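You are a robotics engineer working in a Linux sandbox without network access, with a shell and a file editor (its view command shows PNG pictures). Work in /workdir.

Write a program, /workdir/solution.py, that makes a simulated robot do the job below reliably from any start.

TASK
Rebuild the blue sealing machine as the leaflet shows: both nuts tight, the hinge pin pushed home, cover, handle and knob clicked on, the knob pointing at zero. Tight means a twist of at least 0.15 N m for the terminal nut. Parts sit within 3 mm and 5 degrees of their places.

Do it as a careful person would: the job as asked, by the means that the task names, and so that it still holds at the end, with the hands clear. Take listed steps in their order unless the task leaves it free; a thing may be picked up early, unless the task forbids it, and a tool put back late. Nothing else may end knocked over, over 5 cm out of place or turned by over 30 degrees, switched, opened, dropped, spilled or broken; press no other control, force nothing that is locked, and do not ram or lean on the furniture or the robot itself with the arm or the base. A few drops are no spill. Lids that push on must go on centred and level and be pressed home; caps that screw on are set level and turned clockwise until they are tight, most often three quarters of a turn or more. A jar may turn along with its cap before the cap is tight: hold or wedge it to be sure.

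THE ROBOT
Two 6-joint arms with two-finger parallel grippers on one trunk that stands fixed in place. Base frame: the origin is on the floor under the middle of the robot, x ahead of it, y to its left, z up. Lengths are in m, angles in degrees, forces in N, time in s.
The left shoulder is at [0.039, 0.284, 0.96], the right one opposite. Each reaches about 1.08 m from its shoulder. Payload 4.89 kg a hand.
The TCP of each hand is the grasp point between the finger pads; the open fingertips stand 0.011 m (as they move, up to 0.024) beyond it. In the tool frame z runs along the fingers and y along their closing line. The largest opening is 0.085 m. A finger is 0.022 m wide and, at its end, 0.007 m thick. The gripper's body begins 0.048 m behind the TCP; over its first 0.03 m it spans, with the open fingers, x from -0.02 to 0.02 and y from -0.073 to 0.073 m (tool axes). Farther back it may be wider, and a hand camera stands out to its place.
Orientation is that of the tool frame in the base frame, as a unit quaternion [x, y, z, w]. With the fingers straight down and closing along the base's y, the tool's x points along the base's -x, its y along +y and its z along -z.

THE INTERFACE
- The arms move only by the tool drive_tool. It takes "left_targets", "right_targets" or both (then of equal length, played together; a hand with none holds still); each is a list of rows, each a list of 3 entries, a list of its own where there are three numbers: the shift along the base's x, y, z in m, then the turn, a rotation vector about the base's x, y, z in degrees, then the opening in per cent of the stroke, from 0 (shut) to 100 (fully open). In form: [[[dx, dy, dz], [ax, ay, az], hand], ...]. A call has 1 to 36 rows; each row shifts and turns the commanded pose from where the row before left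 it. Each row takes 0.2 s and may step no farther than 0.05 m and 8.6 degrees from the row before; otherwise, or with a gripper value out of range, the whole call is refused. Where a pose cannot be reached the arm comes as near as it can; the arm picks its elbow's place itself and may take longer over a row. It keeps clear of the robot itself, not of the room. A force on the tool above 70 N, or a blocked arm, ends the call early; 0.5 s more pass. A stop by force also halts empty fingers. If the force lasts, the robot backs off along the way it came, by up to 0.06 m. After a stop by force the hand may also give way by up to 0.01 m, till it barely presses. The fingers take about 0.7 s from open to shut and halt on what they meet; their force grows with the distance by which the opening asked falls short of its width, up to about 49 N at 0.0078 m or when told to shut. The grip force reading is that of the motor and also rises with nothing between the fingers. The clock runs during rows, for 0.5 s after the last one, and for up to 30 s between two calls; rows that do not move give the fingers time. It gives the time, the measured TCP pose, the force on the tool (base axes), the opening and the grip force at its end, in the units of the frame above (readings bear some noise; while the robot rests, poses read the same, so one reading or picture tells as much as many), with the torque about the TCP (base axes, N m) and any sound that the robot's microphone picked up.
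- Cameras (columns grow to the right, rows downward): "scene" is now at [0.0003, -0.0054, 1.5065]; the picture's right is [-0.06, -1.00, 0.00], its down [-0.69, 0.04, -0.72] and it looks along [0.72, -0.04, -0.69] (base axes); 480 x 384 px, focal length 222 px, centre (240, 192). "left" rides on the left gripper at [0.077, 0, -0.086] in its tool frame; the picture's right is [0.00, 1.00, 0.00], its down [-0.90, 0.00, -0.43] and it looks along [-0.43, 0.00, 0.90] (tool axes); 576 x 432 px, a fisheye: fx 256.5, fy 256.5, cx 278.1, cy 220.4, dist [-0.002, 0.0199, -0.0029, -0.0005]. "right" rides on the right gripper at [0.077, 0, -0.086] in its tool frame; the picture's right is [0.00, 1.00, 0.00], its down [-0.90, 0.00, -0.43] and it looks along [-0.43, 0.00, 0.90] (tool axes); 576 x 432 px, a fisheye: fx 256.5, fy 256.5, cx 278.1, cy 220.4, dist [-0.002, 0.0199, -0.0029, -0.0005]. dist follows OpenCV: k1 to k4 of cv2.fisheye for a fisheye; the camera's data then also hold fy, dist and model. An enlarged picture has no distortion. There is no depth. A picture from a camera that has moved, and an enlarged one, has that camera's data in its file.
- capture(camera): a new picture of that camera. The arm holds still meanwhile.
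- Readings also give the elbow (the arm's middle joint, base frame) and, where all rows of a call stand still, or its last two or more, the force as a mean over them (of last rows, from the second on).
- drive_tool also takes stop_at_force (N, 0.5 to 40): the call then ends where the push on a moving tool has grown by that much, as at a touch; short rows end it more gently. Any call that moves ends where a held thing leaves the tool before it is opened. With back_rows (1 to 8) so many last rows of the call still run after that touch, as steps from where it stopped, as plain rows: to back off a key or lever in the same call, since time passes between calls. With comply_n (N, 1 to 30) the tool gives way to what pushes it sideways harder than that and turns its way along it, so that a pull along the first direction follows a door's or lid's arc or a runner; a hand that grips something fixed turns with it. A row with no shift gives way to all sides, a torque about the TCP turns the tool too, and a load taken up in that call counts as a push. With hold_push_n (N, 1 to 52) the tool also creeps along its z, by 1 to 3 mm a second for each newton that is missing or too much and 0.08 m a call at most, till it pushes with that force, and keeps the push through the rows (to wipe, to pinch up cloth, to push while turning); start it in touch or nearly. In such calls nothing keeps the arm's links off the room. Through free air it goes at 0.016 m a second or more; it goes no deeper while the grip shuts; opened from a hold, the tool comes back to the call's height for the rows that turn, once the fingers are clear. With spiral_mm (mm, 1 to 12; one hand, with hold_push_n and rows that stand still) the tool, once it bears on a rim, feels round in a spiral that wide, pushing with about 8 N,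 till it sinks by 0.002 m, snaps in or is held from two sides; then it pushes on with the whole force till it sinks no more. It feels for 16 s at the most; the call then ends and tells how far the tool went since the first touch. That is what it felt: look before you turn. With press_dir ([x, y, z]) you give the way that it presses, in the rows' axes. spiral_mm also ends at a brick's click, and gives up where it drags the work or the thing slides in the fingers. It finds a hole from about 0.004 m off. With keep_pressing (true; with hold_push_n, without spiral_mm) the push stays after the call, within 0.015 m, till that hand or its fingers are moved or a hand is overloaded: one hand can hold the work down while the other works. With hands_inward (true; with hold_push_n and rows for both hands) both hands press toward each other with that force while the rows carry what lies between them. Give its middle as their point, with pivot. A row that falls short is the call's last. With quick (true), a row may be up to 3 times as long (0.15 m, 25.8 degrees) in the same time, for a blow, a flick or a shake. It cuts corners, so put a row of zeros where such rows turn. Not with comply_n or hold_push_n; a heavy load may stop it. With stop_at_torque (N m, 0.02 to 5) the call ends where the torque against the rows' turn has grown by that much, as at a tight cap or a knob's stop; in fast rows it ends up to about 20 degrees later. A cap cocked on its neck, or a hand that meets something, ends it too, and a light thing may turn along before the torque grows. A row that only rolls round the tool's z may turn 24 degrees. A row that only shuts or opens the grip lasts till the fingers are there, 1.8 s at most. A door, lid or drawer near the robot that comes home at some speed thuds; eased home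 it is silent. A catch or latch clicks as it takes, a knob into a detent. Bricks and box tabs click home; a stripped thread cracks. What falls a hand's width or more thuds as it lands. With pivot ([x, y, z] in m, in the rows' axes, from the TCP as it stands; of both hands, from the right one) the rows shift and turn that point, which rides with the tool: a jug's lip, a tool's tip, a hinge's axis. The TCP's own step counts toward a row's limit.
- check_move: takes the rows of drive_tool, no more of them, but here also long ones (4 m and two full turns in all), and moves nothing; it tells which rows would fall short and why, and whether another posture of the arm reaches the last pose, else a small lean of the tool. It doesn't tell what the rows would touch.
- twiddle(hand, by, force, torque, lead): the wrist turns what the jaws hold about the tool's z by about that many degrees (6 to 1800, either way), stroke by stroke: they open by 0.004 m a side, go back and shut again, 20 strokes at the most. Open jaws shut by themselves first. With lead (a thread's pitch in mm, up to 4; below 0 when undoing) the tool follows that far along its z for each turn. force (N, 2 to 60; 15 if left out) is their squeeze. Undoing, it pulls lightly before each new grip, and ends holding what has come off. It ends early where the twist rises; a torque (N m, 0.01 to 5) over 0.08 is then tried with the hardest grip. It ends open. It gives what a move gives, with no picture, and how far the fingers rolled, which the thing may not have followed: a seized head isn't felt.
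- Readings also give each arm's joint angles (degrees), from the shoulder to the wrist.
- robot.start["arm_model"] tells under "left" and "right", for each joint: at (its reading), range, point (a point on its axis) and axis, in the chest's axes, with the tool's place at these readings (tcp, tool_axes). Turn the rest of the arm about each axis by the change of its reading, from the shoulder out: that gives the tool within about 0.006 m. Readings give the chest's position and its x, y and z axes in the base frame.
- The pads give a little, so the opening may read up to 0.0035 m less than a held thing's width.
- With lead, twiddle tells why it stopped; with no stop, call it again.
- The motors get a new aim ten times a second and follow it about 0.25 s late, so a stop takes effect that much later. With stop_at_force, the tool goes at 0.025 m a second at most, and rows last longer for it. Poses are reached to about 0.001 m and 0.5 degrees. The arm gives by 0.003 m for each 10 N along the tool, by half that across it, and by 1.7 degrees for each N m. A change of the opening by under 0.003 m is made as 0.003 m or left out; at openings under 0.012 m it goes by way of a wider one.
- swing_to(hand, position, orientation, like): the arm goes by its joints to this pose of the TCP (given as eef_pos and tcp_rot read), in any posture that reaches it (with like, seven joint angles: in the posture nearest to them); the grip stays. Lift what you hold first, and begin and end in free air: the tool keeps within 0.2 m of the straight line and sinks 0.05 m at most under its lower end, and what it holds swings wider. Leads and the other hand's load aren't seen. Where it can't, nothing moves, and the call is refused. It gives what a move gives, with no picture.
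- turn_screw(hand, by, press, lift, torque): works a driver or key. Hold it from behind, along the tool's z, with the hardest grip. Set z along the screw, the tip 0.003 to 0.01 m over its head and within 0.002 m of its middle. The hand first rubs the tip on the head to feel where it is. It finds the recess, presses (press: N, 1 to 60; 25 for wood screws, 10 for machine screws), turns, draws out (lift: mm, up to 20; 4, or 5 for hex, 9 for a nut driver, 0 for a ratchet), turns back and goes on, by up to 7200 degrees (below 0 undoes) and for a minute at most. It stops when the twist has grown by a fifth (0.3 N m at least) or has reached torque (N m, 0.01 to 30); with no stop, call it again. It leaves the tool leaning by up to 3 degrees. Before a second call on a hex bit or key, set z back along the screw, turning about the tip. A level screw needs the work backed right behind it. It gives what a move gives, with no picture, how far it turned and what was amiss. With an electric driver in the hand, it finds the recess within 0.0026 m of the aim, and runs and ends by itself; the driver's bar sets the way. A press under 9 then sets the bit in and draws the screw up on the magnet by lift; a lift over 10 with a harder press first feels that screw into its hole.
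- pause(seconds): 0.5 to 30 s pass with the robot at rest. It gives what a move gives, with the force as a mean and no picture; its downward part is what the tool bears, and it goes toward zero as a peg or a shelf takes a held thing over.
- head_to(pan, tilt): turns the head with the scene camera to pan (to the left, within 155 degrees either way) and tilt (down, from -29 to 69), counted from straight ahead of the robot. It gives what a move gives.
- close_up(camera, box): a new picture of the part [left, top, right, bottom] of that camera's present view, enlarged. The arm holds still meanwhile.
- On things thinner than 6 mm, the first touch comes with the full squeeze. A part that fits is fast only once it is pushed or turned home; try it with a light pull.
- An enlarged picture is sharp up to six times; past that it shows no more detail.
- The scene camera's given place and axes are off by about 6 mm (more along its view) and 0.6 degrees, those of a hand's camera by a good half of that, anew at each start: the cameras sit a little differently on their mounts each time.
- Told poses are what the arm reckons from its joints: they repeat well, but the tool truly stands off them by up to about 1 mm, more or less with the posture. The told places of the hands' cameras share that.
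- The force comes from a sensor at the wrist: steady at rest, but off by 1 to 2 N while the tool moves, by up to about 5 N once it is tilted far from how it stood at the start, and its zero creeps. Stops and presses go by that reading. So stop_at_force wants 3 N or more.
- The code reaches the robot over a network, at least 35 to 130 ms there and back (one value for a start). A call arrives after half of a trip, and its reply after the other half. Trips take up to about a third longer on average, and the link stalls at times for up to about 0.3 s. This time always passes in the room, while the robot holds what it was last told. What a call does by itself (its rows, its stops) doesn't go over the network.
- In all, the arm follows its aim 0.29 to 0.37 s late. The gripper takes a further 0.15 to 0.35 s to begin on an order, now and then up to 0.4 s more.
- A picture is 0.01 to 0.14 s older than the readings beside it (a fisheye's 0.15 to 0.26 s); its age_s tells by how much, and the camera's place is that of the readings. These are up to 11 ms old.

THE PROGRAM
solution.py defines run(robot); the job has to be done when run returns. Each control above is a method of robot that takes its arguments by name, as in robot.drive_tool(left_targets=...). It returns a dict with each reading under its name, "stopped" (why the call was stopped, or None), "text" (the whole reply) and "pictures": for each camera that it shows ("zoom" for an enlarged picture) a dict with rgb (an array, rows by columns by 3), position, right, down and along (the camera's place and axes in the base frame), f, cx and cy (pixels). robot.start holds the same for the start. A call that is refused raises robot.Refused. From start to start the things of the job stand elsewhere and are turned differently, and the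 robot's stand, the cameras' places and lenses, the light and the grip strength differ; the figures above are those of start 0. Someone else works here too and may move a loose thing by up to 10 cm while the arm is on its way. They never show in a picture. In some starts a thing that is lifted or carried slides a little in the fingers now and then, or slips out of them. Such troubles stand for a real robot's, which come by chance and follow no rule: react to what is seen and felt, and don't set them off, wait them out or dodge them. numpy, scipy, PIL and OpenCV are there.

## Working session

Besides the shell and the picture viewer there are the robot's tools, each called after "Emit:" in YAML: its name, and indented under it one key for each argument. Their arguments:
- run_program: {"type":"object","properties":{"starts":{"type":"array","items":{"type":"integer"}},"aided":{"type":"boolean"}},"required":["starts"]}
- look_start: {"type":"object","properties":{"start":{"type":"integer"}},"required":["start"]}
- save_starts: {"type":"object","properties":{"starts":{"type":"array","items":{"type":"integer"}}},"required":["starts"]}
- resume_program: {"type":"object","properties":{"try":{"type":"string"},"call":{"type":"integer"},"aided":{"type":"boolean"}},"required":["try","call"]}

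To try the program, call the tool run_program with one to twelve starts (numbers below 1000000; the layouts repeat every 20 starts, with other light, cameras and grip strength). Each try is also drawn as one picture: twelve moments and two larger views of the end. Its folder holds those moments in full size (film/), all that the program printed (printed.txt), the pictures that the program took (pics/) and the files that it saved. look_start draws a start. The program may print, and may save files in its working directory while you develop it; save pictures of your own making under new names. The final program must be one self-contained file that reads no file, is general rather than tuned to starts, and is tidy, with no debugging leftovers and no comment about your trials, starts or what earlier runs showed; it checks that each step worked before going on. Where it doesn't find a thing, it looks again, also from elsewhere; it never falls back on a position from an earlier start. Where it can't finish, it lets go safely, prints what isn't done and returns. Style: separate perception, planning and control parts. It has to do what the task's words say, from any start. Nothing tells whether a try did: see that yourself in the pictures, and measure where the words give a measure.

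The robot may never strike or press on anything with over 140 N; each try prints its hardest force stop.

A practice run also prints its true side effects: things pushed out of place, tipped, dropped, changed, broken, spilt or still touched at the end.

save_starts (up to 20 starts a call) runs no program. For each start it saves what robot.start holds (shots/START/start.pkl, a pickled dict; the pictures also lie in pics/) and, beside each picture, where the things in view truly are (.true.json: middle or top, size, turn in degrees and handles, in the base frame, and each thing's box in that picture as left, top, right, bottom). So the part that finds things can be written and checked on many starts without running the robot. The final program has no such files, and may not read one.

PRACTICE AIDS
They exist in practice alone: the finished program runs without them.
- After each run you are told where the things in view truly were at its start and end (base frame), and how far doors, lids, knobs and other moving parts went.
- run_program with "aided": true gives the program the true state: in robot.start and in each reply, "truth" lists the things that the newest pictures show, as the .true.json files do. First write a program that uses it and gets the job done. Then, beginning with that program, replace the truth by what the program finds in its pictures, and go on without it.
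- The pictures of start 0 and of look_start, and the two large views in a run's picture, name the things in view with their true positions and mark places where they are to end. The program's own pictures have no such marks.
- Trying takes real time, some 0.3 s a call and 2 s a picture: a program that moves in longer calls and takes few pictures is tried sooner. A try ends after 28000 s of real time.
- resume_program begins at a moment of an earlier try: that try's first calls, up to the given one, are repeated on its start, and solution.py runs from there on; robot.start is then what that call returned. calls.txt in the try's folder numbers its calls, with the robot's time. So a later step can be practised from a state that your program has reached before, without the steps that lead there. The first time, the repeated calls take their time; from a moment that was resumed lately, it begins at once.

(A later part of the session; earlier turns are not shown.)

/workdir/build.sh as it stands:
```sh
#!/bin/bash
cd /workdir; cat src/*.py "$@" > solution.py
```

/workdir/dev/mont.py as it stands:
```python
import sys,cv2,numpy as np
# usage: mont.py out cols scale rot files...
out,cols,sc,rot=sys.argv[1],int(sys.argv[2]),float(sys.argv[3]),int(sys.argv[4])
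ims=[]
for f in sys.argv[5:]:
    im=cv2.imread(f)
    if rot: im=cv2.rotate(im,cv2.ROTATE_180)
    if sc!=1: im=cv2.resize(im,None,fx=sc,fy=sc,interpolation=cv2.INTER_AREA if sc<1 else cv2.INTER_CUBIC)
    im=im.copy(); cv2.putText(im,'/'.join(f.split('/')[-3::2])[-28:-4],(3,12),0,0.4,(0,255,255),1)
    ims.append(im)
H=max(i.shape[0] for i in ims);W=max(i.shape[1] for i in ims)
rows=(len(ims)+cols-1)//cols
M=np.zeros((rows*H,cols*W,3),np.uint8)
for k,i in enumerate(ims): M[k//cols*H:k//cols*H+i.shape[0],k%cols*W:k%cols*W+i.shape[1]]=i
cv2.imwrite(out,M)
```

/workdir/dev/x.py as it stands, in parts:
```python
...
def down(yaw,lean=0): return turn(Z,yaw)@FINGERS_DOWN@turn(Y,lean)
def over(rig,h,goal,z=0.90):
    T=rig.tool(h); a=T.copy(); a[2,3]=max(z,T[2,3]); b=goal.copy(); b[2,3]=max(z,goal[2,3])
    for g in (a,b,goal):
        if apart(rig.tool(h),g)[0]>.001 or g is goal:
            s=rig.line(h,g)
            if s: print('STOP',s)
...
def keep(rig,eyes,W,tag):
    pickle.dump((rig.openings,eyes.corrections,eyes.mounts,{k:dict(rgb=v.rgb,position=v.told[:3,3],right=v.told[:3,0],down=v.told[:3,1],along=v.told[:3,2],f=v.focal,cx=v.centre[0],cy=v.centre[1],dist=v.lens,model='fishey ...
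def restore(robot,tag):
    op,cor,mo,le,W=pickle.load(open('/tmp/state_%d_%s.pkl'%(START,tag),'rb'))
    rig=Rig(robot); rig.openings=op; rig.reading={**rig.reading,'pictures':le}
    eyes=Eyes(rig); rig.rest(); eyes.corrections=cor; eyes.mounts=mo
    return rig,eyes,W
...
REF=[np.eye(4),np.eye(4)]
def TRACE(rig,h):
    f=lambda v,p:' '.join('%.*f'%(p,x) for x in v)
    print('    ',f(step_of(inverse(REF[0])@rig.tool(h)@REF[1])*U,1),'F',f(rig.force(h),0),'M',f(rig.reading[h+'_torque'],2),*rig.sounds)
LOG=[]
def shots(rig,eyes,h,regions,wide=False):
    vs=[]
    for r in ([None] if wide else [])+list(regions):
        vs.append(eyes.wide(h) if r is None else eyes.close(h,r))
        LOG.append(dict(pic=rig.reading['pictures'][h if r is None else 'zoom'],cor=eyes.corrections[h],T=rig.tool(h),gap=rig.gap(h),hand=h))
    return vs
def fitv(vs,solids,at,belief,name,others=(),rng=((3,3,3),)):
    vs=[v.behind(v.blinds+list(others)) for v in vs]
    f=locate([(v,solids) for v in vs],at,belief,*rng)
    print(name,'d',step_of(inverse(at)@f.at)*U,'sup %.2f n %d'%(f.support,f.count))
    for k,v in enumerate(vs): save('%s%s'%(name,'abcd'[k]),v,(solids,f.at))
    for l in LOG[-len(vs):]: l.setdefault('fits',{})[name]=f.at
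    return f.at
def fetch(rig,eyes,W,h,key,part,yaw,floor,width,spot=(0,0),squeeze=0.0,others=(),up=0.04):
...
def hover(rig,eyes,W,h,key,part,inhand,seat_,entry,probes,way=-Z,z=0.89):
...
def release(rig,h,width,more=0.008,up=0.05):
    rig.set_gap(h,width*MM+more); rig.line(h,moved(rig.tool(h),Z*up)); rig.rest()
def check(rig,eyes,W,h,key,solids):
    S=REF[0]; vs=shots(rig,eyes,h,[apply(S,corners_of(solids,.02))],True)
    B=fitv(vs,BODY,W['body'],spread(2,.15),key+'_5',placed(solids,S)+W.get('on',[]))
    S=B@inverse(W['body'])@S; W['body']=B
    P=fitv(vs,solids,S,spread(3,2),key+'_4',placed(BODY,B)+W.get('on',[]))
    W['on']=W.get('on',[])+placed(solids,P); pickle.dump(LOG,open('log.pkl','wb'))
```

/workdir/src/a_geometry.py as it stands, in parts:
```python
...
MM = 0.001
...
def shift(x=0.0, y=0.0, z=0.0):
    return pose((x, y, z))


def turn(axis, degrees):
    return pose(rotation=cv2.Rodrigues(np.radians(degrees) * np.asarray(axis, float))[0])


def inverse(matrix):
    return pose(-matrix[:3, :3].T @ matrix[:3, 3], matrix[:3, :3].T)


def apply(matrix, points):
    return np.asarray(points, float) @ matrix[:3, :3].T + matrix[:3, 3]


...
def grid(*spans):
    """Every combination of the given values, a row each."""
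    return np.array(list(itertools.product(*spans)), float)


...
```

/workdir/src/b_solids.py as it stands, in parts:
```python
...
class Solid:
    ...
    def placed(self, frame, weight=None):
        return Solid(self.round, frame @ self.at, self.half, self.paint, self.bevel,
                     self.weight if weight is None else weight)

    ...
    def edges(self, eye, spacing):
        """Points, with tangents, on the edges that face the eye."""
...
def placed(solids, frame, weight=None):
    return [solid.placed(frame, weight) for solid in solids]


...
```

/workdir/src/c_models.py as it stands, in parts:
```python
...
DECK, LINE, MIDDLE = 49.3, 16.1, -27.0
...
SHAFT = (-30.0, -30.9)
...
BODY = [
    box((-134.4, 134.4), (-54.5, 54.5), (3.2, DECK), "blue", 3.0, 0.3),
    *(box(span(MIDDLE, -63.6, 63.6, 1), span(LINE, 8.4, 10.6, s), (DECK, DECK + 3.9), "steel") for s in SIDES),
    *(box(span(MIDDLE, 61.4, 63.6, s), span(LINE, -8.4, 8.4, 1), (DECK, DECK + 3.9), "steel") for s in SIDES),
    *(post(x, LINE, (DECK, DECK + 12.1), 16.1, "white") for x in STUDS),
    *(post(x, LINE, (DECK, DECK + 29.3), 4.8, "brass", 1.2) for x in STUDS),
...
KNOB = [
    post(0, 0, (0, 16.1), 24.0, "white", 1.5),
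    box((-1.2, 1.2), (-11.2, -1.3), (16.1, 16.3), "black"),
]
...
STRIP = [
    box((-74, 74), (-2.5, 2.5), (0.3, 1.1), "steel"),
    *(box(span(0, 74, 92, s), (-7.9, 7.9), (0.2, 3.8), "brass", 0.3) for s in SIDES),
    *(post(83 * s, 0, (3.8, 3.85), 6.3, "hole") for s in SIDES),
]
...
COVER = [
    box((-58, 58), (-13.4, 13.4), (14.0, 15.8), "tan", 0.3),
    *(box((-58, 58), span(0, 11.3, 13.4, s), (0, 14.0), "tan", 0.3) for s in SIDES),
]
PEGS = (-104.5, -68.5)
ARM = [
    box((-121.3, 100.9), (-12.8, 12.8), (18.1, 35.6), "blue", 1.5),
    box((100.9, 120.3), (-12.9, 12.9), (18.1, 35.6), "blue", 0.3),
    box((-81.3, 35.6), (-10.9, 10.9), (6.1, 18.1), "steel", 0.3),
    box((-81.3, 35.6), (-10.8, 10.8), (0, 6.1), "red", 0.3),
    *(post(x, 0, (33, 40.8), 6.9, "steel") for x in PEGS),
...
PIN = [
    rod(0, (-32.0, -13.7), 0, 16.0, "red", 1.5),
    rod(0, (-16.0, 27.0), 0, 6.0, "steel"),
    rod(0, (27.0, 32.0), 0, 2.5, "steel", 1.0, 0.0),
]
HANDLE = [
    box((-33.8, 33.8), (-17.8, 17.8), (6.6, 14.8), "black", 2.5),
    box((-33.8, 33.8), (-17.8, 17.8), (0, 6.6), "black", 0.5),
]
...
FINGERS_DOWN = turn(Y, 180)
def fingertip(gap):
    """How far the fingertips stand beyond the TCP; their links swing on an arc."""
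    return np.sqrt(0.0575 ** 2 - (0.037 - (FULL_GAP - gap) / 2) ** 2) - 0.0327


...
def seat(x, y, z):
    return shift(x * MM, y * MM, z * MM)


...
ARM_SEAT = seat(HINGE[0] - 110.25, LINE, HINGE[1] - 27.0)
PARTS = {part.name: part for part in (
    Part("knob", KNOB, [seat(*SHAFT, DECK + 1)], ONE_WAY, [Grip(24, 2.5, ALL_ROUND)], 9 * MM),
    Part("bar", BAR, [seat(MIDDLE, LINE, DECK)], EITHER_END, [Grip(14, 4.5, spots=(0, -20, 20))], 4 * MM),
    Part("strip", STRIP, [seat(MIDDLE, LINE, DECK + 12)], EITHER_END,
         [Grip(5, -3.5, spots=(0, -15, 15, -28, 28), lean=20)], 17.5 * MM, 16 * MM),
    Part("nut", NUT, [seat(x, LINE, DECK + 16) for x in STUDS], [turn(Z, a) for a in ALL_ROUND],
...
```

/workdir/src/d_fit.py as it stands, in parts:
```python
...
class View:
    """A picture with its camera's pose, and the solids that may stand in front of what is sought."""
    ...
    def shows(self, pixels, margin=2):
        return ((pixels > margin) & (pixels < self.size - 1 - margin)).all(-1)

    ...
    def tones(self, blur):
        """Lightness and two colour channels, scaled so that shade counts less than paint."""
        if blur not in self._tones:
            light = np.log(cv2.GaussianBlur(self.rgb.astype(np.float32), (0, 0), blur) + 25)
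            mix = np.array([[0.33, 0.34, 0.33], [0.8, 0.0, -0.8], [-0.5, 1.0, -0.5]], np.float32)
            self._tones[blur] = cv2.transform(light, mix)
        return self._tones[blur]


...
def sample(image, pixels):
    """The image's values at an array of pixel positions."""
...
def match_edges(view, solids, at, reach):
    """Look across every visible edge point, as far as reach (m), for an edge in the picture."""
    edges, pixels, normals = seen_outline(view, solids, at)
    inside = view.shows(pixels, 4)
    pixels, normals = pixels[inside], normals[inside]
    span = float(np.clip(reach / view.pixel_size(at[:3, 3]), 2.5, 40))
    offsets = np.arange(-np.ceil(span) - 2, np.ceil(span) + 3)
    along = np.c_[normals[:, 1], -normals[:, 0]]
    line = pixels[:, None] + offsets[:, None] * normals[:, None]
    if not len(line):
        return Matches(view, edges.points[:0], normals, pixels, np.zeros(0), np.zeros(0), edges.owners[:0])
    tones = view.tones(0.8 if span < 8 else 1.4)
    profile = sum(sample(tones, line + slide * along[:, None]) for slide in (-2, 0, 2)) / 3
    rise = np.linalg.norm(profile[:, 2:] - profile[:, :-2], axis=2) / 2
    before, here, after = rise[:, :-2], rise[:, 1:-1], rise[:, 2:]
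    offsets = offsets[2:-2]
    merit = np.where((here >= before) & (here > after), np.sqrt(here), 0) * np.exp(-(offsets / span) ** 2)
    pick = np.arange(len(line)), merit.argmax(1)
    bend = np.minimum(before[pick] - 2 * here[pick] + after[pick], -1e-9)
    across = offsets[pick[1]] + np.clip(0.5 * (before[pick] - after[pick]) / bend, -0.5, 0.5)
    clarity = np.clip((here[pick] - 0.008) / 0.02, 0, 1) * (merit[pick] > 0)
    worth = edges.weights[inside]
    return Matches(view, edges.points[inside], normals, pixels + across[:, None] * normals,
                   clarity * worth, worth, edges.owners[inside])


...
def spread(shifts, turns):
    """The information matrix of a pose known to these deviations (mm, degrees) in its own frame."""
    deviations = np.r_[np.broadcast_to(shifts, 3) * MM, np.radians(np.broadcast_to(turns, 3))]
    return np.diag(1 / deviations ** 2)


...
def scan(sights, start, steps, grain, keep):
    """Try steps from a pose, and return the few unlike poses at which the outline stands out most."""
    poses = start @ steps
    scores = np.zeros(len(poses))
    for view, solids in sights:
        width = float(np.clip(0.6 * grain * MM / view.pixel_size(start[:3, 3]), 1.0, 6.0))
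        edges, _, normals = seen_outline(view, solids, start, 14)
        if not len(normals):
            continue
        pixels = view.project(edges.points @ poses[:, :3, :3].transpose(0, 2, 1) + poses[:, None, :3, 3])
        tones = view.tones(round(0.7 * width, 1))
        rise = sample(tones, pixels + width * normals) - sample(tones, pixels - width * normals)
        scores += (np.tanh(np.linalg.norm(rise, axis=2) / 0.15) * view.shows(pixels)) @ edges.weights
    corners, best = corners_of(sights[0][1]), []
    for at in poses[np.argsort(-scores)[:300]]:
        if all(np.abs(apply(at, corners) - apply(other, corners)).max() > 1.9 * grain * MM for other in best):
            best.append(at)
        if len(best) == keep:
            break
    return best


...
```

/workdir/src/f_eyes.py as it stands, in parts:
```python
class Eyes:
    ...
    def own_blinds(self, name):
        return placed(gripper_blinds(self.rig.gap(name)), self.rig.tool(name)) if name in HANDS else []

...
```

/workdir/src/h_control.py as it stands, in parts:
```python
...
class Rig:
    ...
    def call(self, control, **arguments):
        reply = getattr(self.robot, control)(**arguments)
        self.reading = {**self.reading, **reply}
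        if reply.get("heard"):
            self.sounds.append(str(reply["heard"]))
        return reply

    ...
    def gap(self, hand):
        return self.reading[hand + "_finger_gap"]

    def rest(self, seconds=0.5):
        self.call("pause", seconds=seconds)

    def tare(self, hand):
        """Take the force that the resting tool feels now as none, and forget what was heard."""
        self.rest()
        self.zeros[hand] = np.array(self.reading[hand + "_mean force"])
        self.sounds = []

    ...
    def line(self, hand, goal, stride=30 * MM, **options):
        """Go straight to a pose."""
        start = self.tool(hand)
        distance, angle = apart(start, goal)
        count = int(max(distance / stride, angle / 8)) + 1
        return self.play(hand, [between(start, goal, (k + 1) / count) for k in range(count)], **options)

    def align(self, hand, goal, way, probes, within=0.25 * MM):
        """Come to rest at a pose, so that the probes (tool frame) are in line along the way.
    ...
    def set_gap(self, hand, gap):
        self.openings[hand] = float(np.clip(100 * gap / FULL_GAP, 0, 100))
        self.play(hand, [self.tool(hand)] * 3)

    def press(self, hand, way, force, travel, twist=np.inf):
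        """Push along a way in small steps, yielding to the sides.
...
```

Emit:
resume_program:
  try: "013_start0"
  call: 92
  aided: true

```text
start 0: the program ran to its end; ended at 285 s after 159 calls; force stops 0; side effects: none; picture: runs/023_start0/film.png
truly, at the start (base frame, m): sealing machine body middle [0.792, -0.039, 0.781], turned -85.0 degrees; insulating bar middle [0.679, 0.139, 0.736], turned -93.0 degrees; heating strip middle [0.66, -0.048, 0.748], turned -93.0 degrees; pressing arm middle [0.7, -0.304, 0.751], turned -88.0 degrees; hinge pin middle [0.777, -0.258, 0.755], turned -110.0 degrees; terminal nut middle [0.802, 0.303, 0.736], turned -9.0 degrees; terminal nut middle [0.795, 0.145, 0.736], turned 72.0 degrees; strip cover middle [0.715, 0.279, 0.738], turned -115.0 degrees; arm handle middle [0.886, 0.225, 0.737], turned 77.0 degrees; timer knob middle [0.914, -0.321, 0.738], turned -123.0 degrees; strip rest middle [0.66, -0.048, 0.738], turned -93.0 degrees; pin rest middle [0.777, -0.259, 0.743], turned -110.0 degrees
truly, at the end (base frame, m): sealing machine body middle [0.792, -0.039, 0.781], turned -85.0 degrees; insulating bar middle [0.806, -0.011, 0.785], turned -85.0 degrees; heating strip middle [0.805, -0.011, 0.793], turned -86.0 degrees; pressing arm middle [0.806, -0.037, 0.816], turned -84.0 degrees; hinge pin middle [0.777, -0.258, 0.755], turned -110.0 degrees; terminal nut middle [0.802, 0.303, 0.736], turned -9.0 degrees; terminal nut middle [0.795, 0.145, 0.736], turned 72.0 degrees; strip cover middle [0.805, -0.011, 0.787], turned -86.0 degrees; arm handle middle [0.886, 0.225, 0.737], turned 77.0 degrees; timer knob middle [0.758, -0.012, 0.787], turned -87.0 degrees; leaflet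 middle [0.988, -0.045, 0.863], turned -91.0 degrees; strip rest middle [0.66, -0.048, 0.738], turned -93.0 degrees; pin rest middle [0.777, -0.259, 0.743], turned -110.0 degrees
0.02 -0.12 0.00
     0.1 -0.3 2.2 -0.3 0.2 -0.0 F 0 -0 0 M -0.05 -0.06 0.00
     0.0 -0.2 1.7 -0.3 0.2 -0.0 F -0 0 2 M -0.02 -0.07 0.01
     -0.0 -0.1 1.7 -0.2 0.2 -0.0 F -0 0 5 M 0.00 -0.05 0.01
strip_5 d [-0.41  0.04  0.3   0.02  0.11  0.03] sup 0.83 n 418
strip_4 d [ 0.4  -0.27 -2.52 -0.79  2.19 -0.06] sup 0.84 n 364
== fetch cover cam side [-0.42 -0.91 -0.  ]
cover_0 d [-1.01 -0.61 -1.   -0.05  0.23 -0.21] sup 0.93 n 185
shut t=210 p=[ 0.04  0.07 27.6 ] F=[-0.7  0.1  0.2] M=[-0.02 -0.12  0.  ] gap=26.9 gf=49 stop= 
cover_2 d [ 0.35 -0.22 -0.4   0.06 -0.11  0.01] sup 0.74 n 395
cover_3 d [ 0.58  0.11 -0.43  0.04 -0.1   0.  ] sup 0.71 n 200
      align 0 [ 0.14  0.04 -0.19]
     -0.1 0.1 17.6 0.2 -0.2 -0.1 F 0 -0 -0 M -0.05 -0.06 0.00
     0.1 0.0 15.4 0.2 -0.2 -0.1 F 0 0 0 M -0.07 -0.06 0.01
     -0.1 0.1 13.4 0.2 -0.2 -0.1 F -0 -0 -0 M -0.05 -0.12 0.00
     -0.1 0.2 11.2 0.2 -0.2 -0.1 F -0 -0 -0 M -0.02 -0.14 0.00
     -0.1 0.0 9.6 0.2 -0.2 -0.1 F -0 -0 -0 M -0.02 -0.10 0.00
     -0.1 0.1 7.4 0.2 -0.2 -0.1 F 0 -0 -0 M -0.03 -0.07 0.01
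     0.0 0.2 5.4 0.2 -0.2 -0.1 F 0 0 0 M -0.06 -0.06 0.01
     0.0 0.1 3.3 0.2 -0.2 -0.1 F -0 -0 -0 M -0.01 -0.14 0.01
     -0.0 0.2 1.8 0.2 -0.2 -0.1 F -0 -0 -0 M -0.02 -0.13 0.00
     -0.1 0.3 1.6 0.0 -0.1 -0.1 F -0 -0 3 M 0.07 -0.03 0.01
     -0.1 0.4 1.5 0.0 -0.1 -0.1 F -1 0 7 M 0.07 0.05 0.02
     0.0 0.2 1.4 -0.0 -0.1 -0.1 F -0 -0 10 M 0.13 0.04 0.01
     0.1 0.5 1.3 0.1 -0.2 -0.1 F -3 1 14 M 0.13 0.04 0.06
     0.2 0.2 1.1 0.2 -0.2 -0.1 F -1 1 15 M 0.07 0.03 0.03
     -0.0 -0.1 0.2 0.1 -0.2 -0.1 F -3 2 19 M 0.08 0.13 0.02 snap
cover_5 d [-0.21 -0.23 -0.08 -0.02 -0.04  0.04] sup 0.74 n 219
cover_4 d [ 0.21  0.27  0.65  1.14 -0.32 -0.15] sup 0.86 n 231
== fetch arm cam side [ 0.03 -1.   -0.  ]
arm_0 d [ 1.27 -1.17 -1.19  0.    0.06 -0.14] sup 0.85 n 169
shut t=260 p=[20.68  0.76 43.42] F=[0.5 1.4 1.5] M=[-0.1   0.09  0.01] gap=25.8 gf=49 stop= 
arm_2 d [-0.14 -0.15  2.26 -0.02  1.08 -0.14] sup 0.69 n 291
arm_3 d [ 1.91 -0.72 -0.79 -0.16  0.02 -0.08] sup 0.73 n 106
      align 4 [ 0.08  0.35 -0.19]
     -0.1 0.3 22.7 0.2 -0.2 0.0 F -0 -0 -0 M 0.06 -0.07 -0.01
     -0.0 0.4 21.0 0.0 -0.2 0.0 F 1 0 -0 M 0.05 0.04 -0.02
     0.2 0.4 19.3 0.2 -0.4 0.0 F 0 1 0 M -0.14 -0.03 -0.01
     0.3 0.4 18.5 -0.1 -0.6 0.0 F -0 1 4 M -0.48 -0.12 -0.01
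     0.4 0.1 17.8 -0.1 -0.6 0.0 F 0 1 5 M -0.39 -0.11 0.01
arm_5 d [-0.17  0.02  0.21 -0.02 -0.1  -0.08] sup 0.72 n 157
arm_4 d [-0.58 -2.13  0.66 -0.65 -0.65  1.14] sup 0.74 n 295
kept
```

```bash
cd /workdir/runs/023_start0; head -n -20 printed.txt | grep -v "F -\?0 -\?0 -\?0 M" | cut -c1-170; python ../../dev/mont.py /tmp/m.png 4 0.65 0 cover_2a.png cover_2c.png cover_4b.png arm_0a.png arm_2a.png arm_2b.png arm_3b.png arm_4b.png
```

```text
== fetch bar cam side [-0.05 -1.   -0.  ]
bar_0 d [-0.91  0.56 -0.45 -0.    0.17 -0.3 ] sup 0.92 n 148
shut t=123 p=[-0.33  0.48 29.64] F=[-0.2  0.5 -0.4] M=[-0.05 -0.03  0.01] gap=13.9 gf=49 stop= 
bar_2 d [-0.16 -0.19  0.2   0.08 -0.58  0.23] sup 0.70 n 256
bar_3 d [-2.26  0.17  1.55 -0.06  0.14  0.03] sup 0.81 n 514
      align 8 [0.08 0.33 0.43]
     -0.3 0.2 1.0 -0.0 -0.0 0.1 F 0 -0 1 M 0.01 -0.09 0.01
     -0.4 0.3 -0.1 -0.0 -0.0 0.1 F 0 -0 1 M 0.00 -0.09 0.01
     -0.5 0.4 -0.4 0.1 0.3 0.1 F -0 -0 4 M 0.14 -0.07 0.02
     -0.4 0.3 -0.5 0.1 0.5 0.1 F -0 0 4 M 0.12 -0.06 0.01
bar_5 d [-0.22  0.16 -0.15  0.05  0.07  0.02] sup 0.80 n 686
bar_4 d [-0.83  0.29 -1.7  -0.35  1.64 -0.  ] sup 0.91 n 180
== fetch strip cam side [-0.05 -1.   -0.  ]
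strip_0 d [-1.18 -0.01 -0.53  0.    0.03  0.25] sup 0.83 n 284
shut t=167 p=[-0.42 -0.37 22.03] F=[-0.9  0.5  0.2] M=[-0.06 -0.12  0.01] gap=4.8 gf=46 stop= 
strip_2 d [ 0.91  0.24  1.12 -0.03 -0.78 -0.36] sup 0.72 n 487
strip_3 d [-0.   -0.04 -0.41  0.02  0.01 -0.02] sup 0.85 n 234
      align 0 [-0.04 -0.06  0.09]
     0.2 -0.4 10.6 -0.3 0.2 -0.0 F -1 -0 0 M -0.03 -0.16 0.00
     0.1 -0.2 7.8 -0.3 0.2 -0.0 F -1 0 -0 M -0.07 -0.20 0.01
     0.0 -0.2 1.7 -0.3 0.2 -0.0 F -0 0 2 M -0.02 -0.07 0.01
     -0.0 -0.1 1.7 -0.2 0.2 -0.0 F -0 0 5 M 0.00 -0.05 0.01
strip_5 d [-0.41  0.04  0.3   0.02  0.11  0.03] sup 0.83 n 418
strip_4 d [ 0.4  -0.27 -2.52 -0.79  2.19 -0.06] sup 0.84 n 364
== fetch cover cam side [-0.42 -0.91 -0.  ]
cover_0 d [-1.01 -0.61 -1.   -0.05  0.23 -0.21] sup 0.93 n 185
shut t=210 p=[ 0.04  0.07 27.6 ] F=[-0.7  0.1  0.2] M=[-0.02 -0.12  0.  ] gap=26.9 gf=49 stop= 
cover_2 d [ 0.35 -0.22 -0.4   0.06 -0.11  0.01] sup 0.74 n 395
cover_3 d [ 0.58  0.11 -0.43  0.04 -0.1   0.  ] sup 0.71 n 200
      align 0 [ 0.14  0.04 -0.19]
     -0.1 0.3 1.6 0.0 -0.1 -0.1 F -0 -0 3 M 0.07 -0.03 0.01
     -0.1 0.4 1.5 0.0 -0.1 -0.1 F -1 0 7 M 0.07 0.05 0.02
```

View /tmp/m.png

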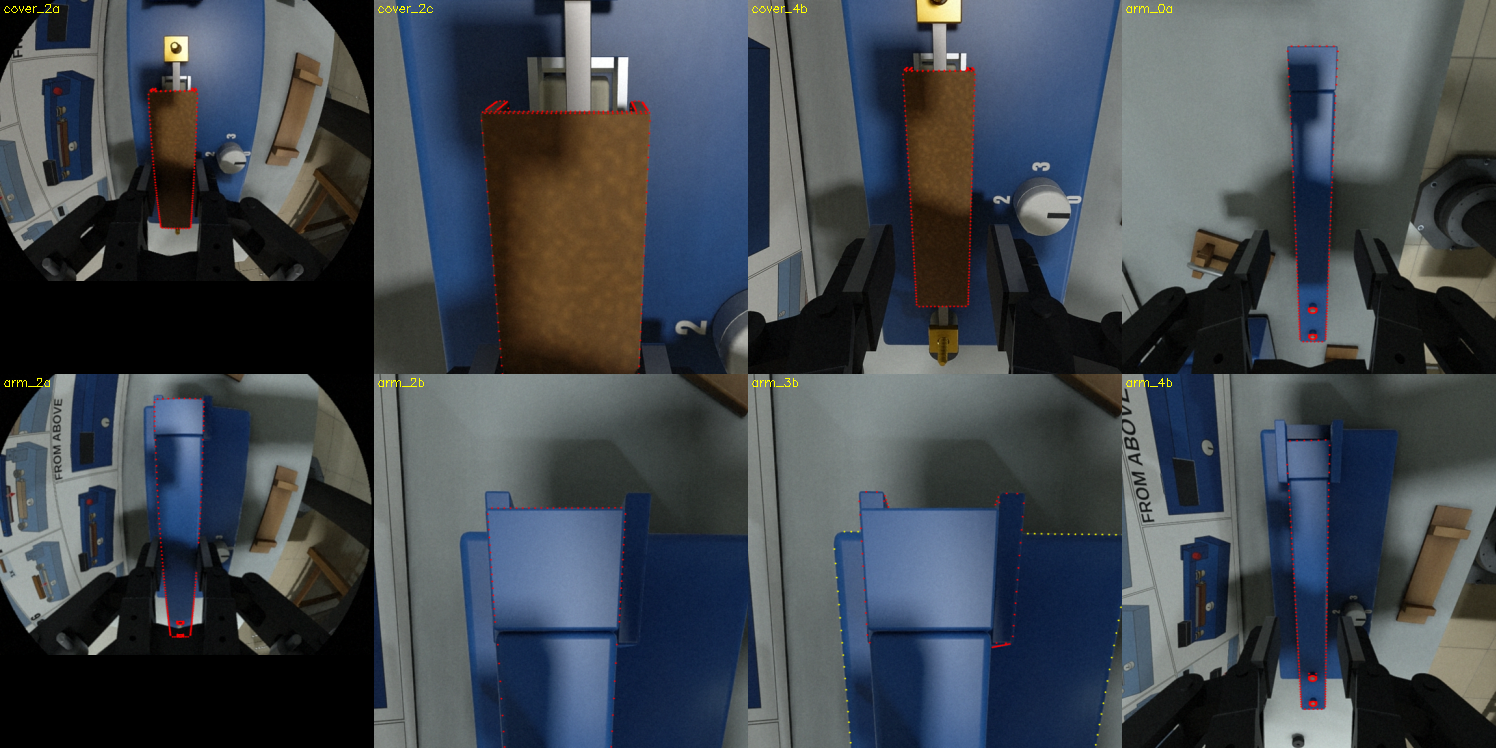

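```bash
cd /workdir
python - <<'E'
s=open('/workdir/src/d_fit.py').read()
s=s.replace('''        """Lightness and two colour channels, scaled so that shade counts less than paint."""
        if blur not in self._tones:
            light = np.log(cv2.GaussianBlur(self.rgb.astype(np.float32), (0, 0), blur) + 25)
''','''        """Lightness and two colour channels, scaled so that shade counts less than paint."""
        if blur not in self._tones:
            light = cv2.GaussianBlur(self.rgb.astype(np.float32), (0, 0), blur) + 25
''')
s=s.replace('''    offsets = offsets[2:-2]
    merit = np.where((here >= before) & (here > after), np.sqrt(here), 0) * np.exp(-(offsets / span) ** 2)
''','''    offsets, contrast = offsets[2:-2], here / profile[:, 2:-2, 0]
    merit = np.where((here >= before) & (here > after), np.sqrt(contrast), 0) * np.exp(-(offsets / span) ** 2)
''').replace("np.clip((here[pick] - 0.008) / 0.02, 0, 1)","np.clip((contrast[pick] - 0.008) / 0.02, 0, 1)")
s=s.replace('''        rise = sample(tones, pixels + width * normals) - sample(tones, pixels - width * normals)
        scores += (np.tanh(np.linalg.norm(rise, axis=2) / 0.15) * view.shows(pixels)) @ edges.weights
''','''        outer, inner = sample(tones, pixels + width * normals), sample(tones, pixels - width * normals)
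        contrast = 2 * np.linalg.norm(outer - inner, axis=2) / (outer + inner)[..., 0]
        scores += (np.tanh(contrast / 0.15) * view.shows(pixels)) @ edges.weights
''')
open('/workdir/src/d_fit.py','w').write(s)
E
cat > dev/e13.py <<'E'
def run(robot):
    rig,eyes,W=restore(robot,'c'); h='right'; B=W['body']
    W['on']=placed(KNOB,W['S'])+placed(COVER,B@PARTS['cover'].seats[0])+placed(STRIP,B@PARTS['strip'].seats[0])+placed(ARM,B@ARM_SEAT)
    part=PARTS['pin']; W['pin'][2,3]=0.7545
    inhand=fetch(rig,eyes,W,h,'pin',part,90,-7.5,16,spot=(0,-26))
    G=hover(rig,eyes,W,h,'pin',part,inhand,part.seats[0],0.0457,[(0,30,0),(0,-20,0)],way=Y)
    way=W['body'][:3,1]
    rig.press(h,way,24,0.055)
    release(rig,h,16); check(rig,eyes,W,h,'pin',PIN)
    keep(rig,eyes,W,'d'); print('kept')
    over(rig,h,shift(0.45,-0.40,1.0)@FINGERS_DOWN)
    h='left'; part=PARTS['handle']; B=W['body']
    inhand=fetch(rig,eyes,W,h,'handle',part,0,3,35.6)
    G=hover(rig,eyes,W,h,'handle',part,inhand,part.seats[0]@turn(Z,180),0.0065,[(25,0,5),(-25,0,5)])
    rig.press(h,-Z,25,0.014)
    release(rig,h,35.6); check(rig,eyes,W,h,'handle',HANDLE)
E
./build.sh dev/x.py dev/e13.py; tail -1 runs/023_start0/calls.txt
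```

```text
251 284.8 s close_up
```

Emit:
resume_program:
  try: "023_start0"
  call: 251
  aided: true

```text
start 0: the program ran to its end; ended at 387 s after 92 calls; force stops 0; side effects: none; picture: runs/024_start0/film.png
truly, at the start (base frame, m): sealing machine body middle [0.792, -0.039, 0.781], turned -85.0 degrees; insulating bar middle [0.679, 0.139, 0.736], turned -93.0 degrees; heating strip middle [0.66, -0.048, 0.748], turned -93.0 degrees; pressing arm middle [0.7, -0.304, 0.751], turned -88.0 degrees; hinge pin middle [0.777, -0.258, 0.755], turned -110.0 degrees; terminal nut middle [0.802, 0.303, 0.736], turned -9.0 degrees; terminal nut middle [0.795, 0.145, 0.736], turned 72.0 degrees; strip cover middle [0.715, 0.279, 0.738], turned -115.0 degrees; arm handle middle [0.886, 0.225, 0.737], turned 77.0 degrees; timer knob middle [0.914, -0.321, 0.738], turned -123.0 degrees; strip rest middle [0.66, -0.048, 0.738], turned -93.0 degrees; pin rest middle [0.777, -0.259, 0.743], turned -110.0 degrees
truly, at the end (base frame, m): sealing machine body middle [0.795, -0.04, 0.781], turned -84.0 degrees; heating strip middle [0.808, -0.011, 0.793], turned -84.0 degrees; pressing arm middle [0.811, -0.037, 0.816], turned -83.0 degrees; terminal nut middle [0.802, 0.303, 0.736], turned -9.0 degrees; terminal nut middle [0.795, 0.145, 0.736], turned 72.0 degrees; strip cover middle [0.808, -0.011, 0.787], turned -84.0 degrees; arm handle middle [0.954, 0.297, 0.737], turned 74.0 degrees; timer knob middle [0.761, -0.013, 0.787], turned -85.0 degrees; leaflet middle [0.988, -0.045, 0.863], turned -91.0 degrees; strip rest middle [0.66, -0.048, 0.738], turned -93.0 degrees; pin rest middle [0.777, -0.259, 0.743], turned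 -110.0 degrees; year block middle [0.735, -0.487, 0.753], turned -89.0 degrees; month block middle [0.736, -0.542, 0.753], turned -89.0 degrees; day block middle [0.736, -0.597, 0.753], turned -89.0 degrees; day block middle [0.79, -0.487, 0.753], turned -89.0 degrees; type board middle [0.763, -0.542, 0.734], turned -89.0 degrees
 -36.7 -0.3 -0.3 -0.2 0.0 F -6 -0 1 M 0.01 0.05 -0.01
     0.2 -34.7 -0.4 -0.3 -0.3 0.0 F -6 -1 0 M -0.02 0.04 -0.06
     0.2 -32.4 0.0 -0.3 -0.3 0.0 F -6 -2 0 M 0.05 0.11 -0.08
     0.4 -30.1 -0.3 -0.2 -0.2 0.0 F -6 -0 0 M 0.04 0.10 0.01
     0.2 -28.9 -0.3 -0.3 -0.3 -0.1 F -6 -1 0 M -0.02 0.14 -0.07
     0.2 -27.0 -0.2 -0.3 -0.2 0.0 F -6 0 -0 M 0.00 0.12 -0.01
     0.2 -24.8 0.0 -0.3 -0.3 -0.1 F -6 -1 1 M 0.06 0.07 -0.03
     -0.1 -22.1 -0.3 -0.2 -0.4 0.0 F -6 -1 2 M -0.04 0.07 -0.06
     0.1 -20.4 0.1 -0.5 -0.3 -0.1 F -6 -1 0 M -0.04 0.13 -0.08
     0.0 -18.2 -0.1 -0.3 -0.2 0.0 F -6 -2 2 M 0.01 0.02 -0.07
     0.2 -17.3 0.1 -0.5 -0.2 0.0 F -6 -0 0 M 0.03 0.16 0.01
     -0.1 -14.6 0.1 -0.5 -0.3 0.0 F -7 -1 -1 M 0.01 0.10 -0.03
     -0.0 -12.7 -0.0 -0.5 -0.2 0.1 F -6 1 -0 M 0.05 0.13 0.03
     0.0 -11.0 0.1 -0.5 -0.2 0.1 F -6 0 -0 M 0.09 0.17 0.03
     -0.1 -9.1 0.3 -0.4 -0.4 0.1 F -7 -1 1 M 0.00 0.12 -0.02
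     -0.2 -6.6 -0.0 -0.5 -0.2 0.1 F -6 1 -1 M 0.05 0.15 0.01
     0.2 -4.9 0.2 -0.5 -0.3 0.0 F -7 -2 -0 M 0.07 0.16 -0.01
     -0.1 -3.3 0.4 -0.5 -0.2 0.0 F -6 0 -0 M 0.16 0.17 0.02
     -0.1 -0.4 0.4 -0.5 -0.3 0.0 F -8 -2 0 M 0.07 0.14 0.01
     0.0 0.6 0.2 -0.6 -0.2 0.1 F -10 -0 3 M 0.06 0.22 0.04
     0.4 2.5 0.4 -0.7 -0.3 0.1 F -10 -3 2 M 0.02 0.24 0.03
     0.6 4.1 0.4 -0.7 -0.3 0.1 F -10 -2 2 M -0.03 0.23 0.05
     0.8 6.2 0.6 -0.6 -0.3 0.3 F -10 -2 1 M 0.01 0.07 0.12
pin_5 d [ 1.89  1.89 -0.53  0.01  0.01  0.08] sup 0.39 n 220
pin_4 d [-0.88  5.09  0.05 -0.58 -0.    0.15] sup 0.97 n 44
kept
== fetch handle cam side [-0.22 -0.97 -0.  ]
handle_0 d [-0.46 -1.26 -0.72 -0.   -0.   -0.08] sup 0.03 n 178
shut t=365 p=[ 0.2   0.17 27.02] F=[-0.9  0.4  0.2] M=[-0.07 -0.14  0.  ] gap=0.0 gf=39 stop= 
handle_2 d [ 1.85  0.18  2.92 -0.01  7.   -0.24] sup 0.25 n 260
handle_3 d [-1.71 -0.    1.95  0.01  0.02  0.05] sup 0.44 n 34
      align 0 [-0.19  0.16 -0.25]
     0.2 0.1 9.7 0.0 -0.0 0.2 F -0 -0 0 M -0.05 -0.08 -0.02
     0.3 0.3 7.0 0.0 -0.0 0.2 F -0 -0 0 M -0.04 -0.11 -0.02
     0.2 0.1 4.8 0.0 -0.0 0.2 F -0 0 0 M -0.10 -0.11 -0.01
     0.3 0.2 3.1 0.0 -0.0 0.2 F -0 -0 0 M -0.02 -0.11 -0.01
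     0.3 0.1 1.2 0.0 -0.0 0.2 F 0 -1 1 M -0.01 -0.08 -0.01
     0.3 -0.0 -0.9 0.0 -0.0 0.2 F -0 0 0 M -0.12 -0.14 0.00
     0.0 0.0 -2.1 0.0 -0.0 0.2 F -0 -1 2 M -0.06 -0.11 0.00
     -0.2 -0.1 -4.5 0.0 -0.0 0.2 F -1 -1 1 M -0.08 -0.18 -0.01
handle_5 d [ 0.02 -0.45 -0.17  0.01  0.    0.08] sup 0.48 n 36
handle_4 d [-0.54 -3.85 -2.43 -0.39 -1.43  1.47] sup 0.27 n 179
```

```bash
cd /workdir/runs/024_start0; head -n -20 printed.txt | grep -v "F -\?0 -\?0 -\?0 M" | cut -c1-170; python ../../dev/mont.py /tmp/m.png 4 0.65 0 pin_0a.png pin_2b.png pin_3a.png pin_4b.png handle_0a.png handle_2a.png handle_2b.png handle_4b.png
```

```text
== fetch pin cam side [-0.94  0.34 -0.  ]
pin_0 d [ 1.68 -0.05  0.03  0.04 -0.    0.12] sup 0.78 n 126
shut t=298 p=[ -0.17 -26.18  16.99] F=[0.1 0.5 0.5] M=[-0.07 -0.01 -0.01] gap=15.6 gf=48 stop= 
pin_2 d [-0.45  0.12 -0.09 -0.01  1.94 -0.4 ] sup 0.81 n 313
pin_3 d [-0.16  0.63 -0.15  0.05 -0.04 -0.  ] sup 0.44 n 192
      align 4 [-0.01 -0.15 -0.15]
     -0.1 -45.2 -0.4 -0.1 -0.2 0.0 F -2 0 -0 M -0.03 0.00 -0.02
     0.3 -44.1 -0.2 -0.2 -0.4 0.0 F -4 0 -0 M -0.05 0.10 -0.02
     -0.0 -42.9 -0.8 -0.2 -0.2 -0.1 F -6 -1 1 M -0.07 0.03 -0.10
     0.2 -41.0 -0.5 -0.3 -0.3 -0.1 F -6 -1 1 M -0.08 0.08 -0.12
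     0.1 -38.6 -0.6 -0.2 -0.4 -0.1 F -6 -2 2 M 0.03 0.01 -0.10
     0.5 -36.7 -0.3 -0.3 -0.2 0.0 F -6 -0 1 M 0.01 0.05 -0.01
     0.2 -34.7 -0.4 -0.3 -0.3 0.0 F -6 -1 0 M -0.02 0.04 -0.06
     0.2 -32.4 0.0 -0.3 -0.3 0.0 F -6 -2 0 M 0.05 0.11 -0.08
     0.4 -30.1 -0.3 -0.2 -0.2 0.0 F -6 -0 0 M 0.04 0.10 0.01
     0.2 -28.9 -0.3 -0.3 -0.3 -0.1 F -6 -1 0 M -0.02 0.14 -0.07
     0.2 -27.0 -0.2 -0.3 -0.2 0.0 F -6 0 -0 M 0.00 0.12 -0.01
     0.2 -24.8 0.0 -0.3 -0.3 -0.1 F -6 -1 1 M 0.06 0.07 -0.03
     -0.1 -22.1 -0.3 -0.2 -0.4 0.0 F -6 -1 2 M -0.04 0.07 -0.06
     0.1 -20.4 0.1 -0.5 -0.3 -0.1 F -6 -1 0 M -0.04 0.13 -0.08
     0.0 -18.2 -0.1 -0.3 -0.2 0.0 F -6 -2 2 M 0.01 0.02 -0.07
     0.2 -17.3 0.1 -0.5 -0.2 0.0 F -6 -0 0 M 0.03 0.16 0.01
     -0.1 -14.6 0.1 -0.5 -0.3 0.0 F -7 -1 -1 M 0.01 0.10 -0.03
     -0.0 -12.7 -0.0 -0.5 -0.2 0.1 F -6 1 -0 M 0.05 0.13 0.03
     0.0 -11.0 0.1 -0.5 -0.2 0.1 F -6 0 -0 M 0.09 0.17 0.03
     -0.1 -9.1 0.3 -0.4 -0.4 0.1 F -7 -1 1 M 0.00 0.12 -0.02
     -0.2 -6.6 -0.0 -0.5 -0.2 0.1 F -6 1 -1 M 0.05 0.15 0.01
     0.2 -4.9 0.2 -0.5 -0.3 0.0 F -7 -2 -0 M 0.07 0.16 -0.01
     -0.1 -3.3 0.4 -0.5 -0.2 0.0 F -6 0 -0 M 0.16 0.17 0.02
     -0.1 -0.4 0.4 -0.5 -0.3 0.0 F -8 -2 0 M 0.07 0.14 0.01
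     0.0 0.6 0.2 -0.6 -0.2 0.1 F -10 -0 3 M 0.06 0.22 0.04
     0.4 2.5 0.4 -0.7 -0.3 0.1 F -10 -3 2 M 0.02 0.24 0.03
     0.6 4.1 0.4 -0.7 -0.3 0.1 F -10 -2 2 M -0.03 0.23 0.05
```

View /tmp/m.png

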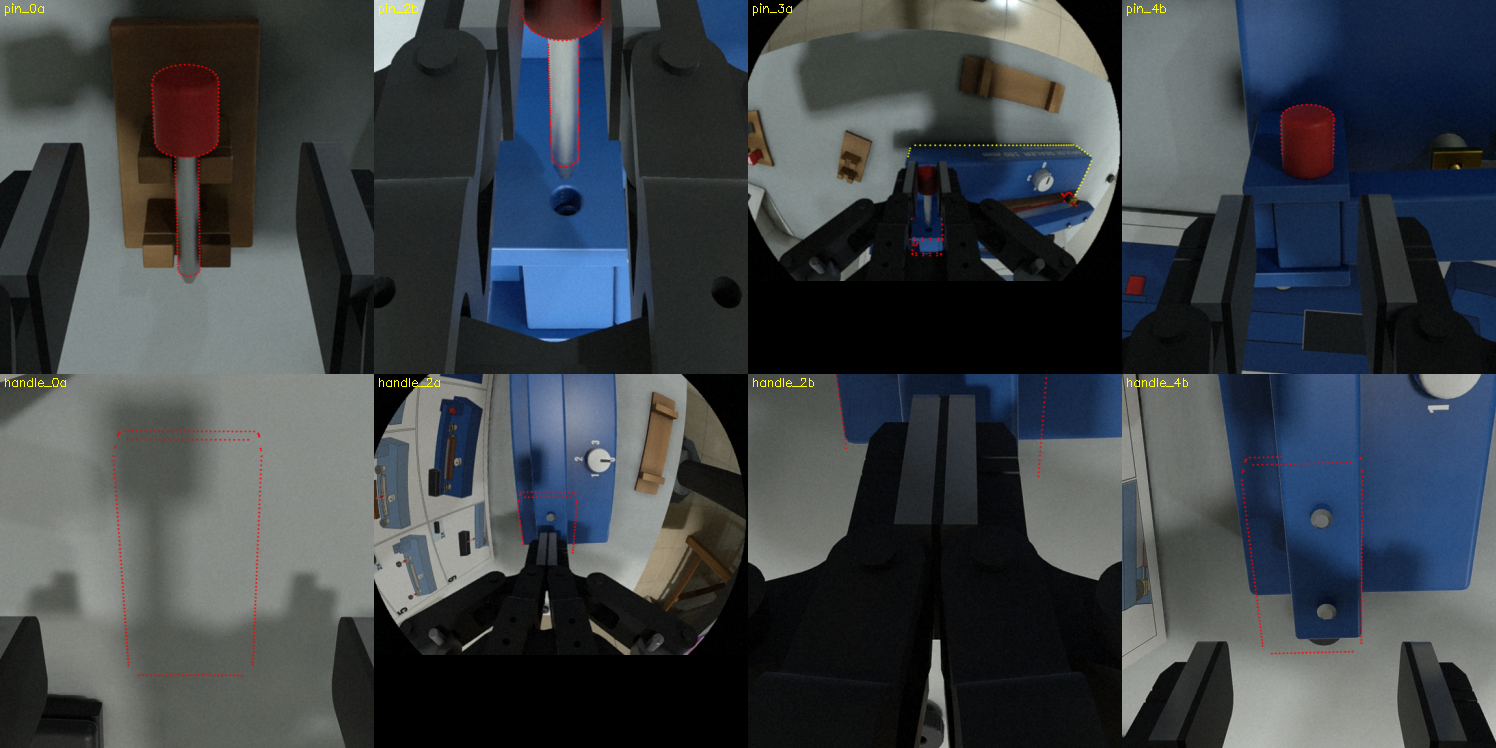

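```bash
cd /workdir
cat > dev/e14.py <<'E'
def run(robot):
    rig,eyes,W=restore(robot,'d'); h='right'; B=W['body']
    W['on']=placed(KNOB,W['S'])+placed(COVER,B@PARTS['cover'].seats[0])+placed(STRIP,B@PARTS['strip'].seats[0])+placed(ARM,B@ARM_SEAT)
    rig.set_gap(h,.070)
    G=lambda z:B@shift(.110,.0068,z*MM+fingertip(.058))@down(0)
    over(rig,h,G(125),0.89); rig.rest()
    on=lambda B: placed(placed(KNOB,seat(*SHAFT,DECK))+placed(COVER,PARTS['cover'].seats[0])+placed(STRIP,PARTS['strip'].seats[0])+placed(ARM,ARM_SEAT)+placed(PIN,PARTS['pin'].seats[0]),B)
    vs=shots(rig,eyes,h,[apply(B,np.array([.11,.01,.09])+grid(*[(-.04,.04)]*3))],True)
    B=fitv(vs,BODY,B,spread(4,(.15,.15,2)),'b',on(B),((6,6,2),(0,0,1.5)))
    P=fitv(vs,PIN,B@PARTS['pin'].seats[0],spread((.5,3,.5),.5),'p',placed(BODY,B),((0,5,0),))
    REF[:]=[B,inverse(G(0))@B]
    rig.line(h,G(110)); rig.line(h,G(96.3),stop_at_force=4); rig.tare(h); TRACE(rig,h)
    for g in (.062,.058,.055,.052,.048):
        rig.set_gap(h,g); TRACE(rig,h); print(rig.gap(h),rig.reading[h+'_grasp_force'])
    rig.set_gap(h,.070); rig.line(h,G(125)); rig.rest()
    vs=shots(rig,eyes,h,[apply(B,np.array([.11,.01,.09])+grid(*[(-.04,.04)]*3))],True)
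    B=W['body']=fitv(vs,BODY,B,spread(4,(.15,.15,2)),'b2',on(B),((3,3,2),(0,0,1)))
    P=fitv(vs,PIN,B@PARTS['pin'].seats[0],spread((.5,3,.5),.5),'p2',placed(BODY,B),((0,5,0),))
    over(rig,h,shift(0.45,-0.40,1.0)@FINGERS_DOWN)
    h='left'; part=PARTS['handle']; W['on']=on(B)
    over(rig,h,shift(0.87,0.22,0.9)@down(77)); rig.line(h,shift(0.87,0.22,0.8)@down(77))
    t=[t for t in rig.call('capture',camera=h)['truth'] if 'handle' in t['name']][0]; print(t)
    W['handle']=shift(t['centre'][0],t['centre'][1],.73)@turn(Z,t['yaw'])
    inhand=fetch(rig,eyes,W,h,'handle',part,0,3,35.6)
    G=hover(rig,eyes,W,h,'handle',part,inhand,part.seats[0]@turn(Z,180),0.0065,[(25,0,5),(-25,0,5)])
    A=fitv([View(l['pic'],l['cor'],eyes.own_blinds(h)) for l in LOG[-3:]],ARM,W['body']@ARM_SEAT,spread(1,(.3,.3,1)),'a',placed(HANDLE,LOG[-1]['T']@W['inhand']),((2,2,0),(0,0,1)))
    REF[0]=A@seat(np.mean(PEGS),0,35.6)@turn(Z,180)
    rig.align(h,REF[0]@shift(0,0,.009)@inverse(REF[1]),-Z,apply(REF[1],[(.018,0,0),(-.018,0,0)]))
    rig.press(h,-Z,25,0.014)
    release(rig,h,35.6); check(rig,eyes,W,h,'handle',HANDLE)
E
./build.sh dev/x.py dev/e14.py; grep -n -B1 -A3 close_up runs/024_start0/calls.txt | sed -n '/3[0-9][0-9] 3[34]/p' | head -12
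```

```text
308-308 344.9 s capture
309:309 345.0 s close_up
310-310 347.2 s drive_tool
```

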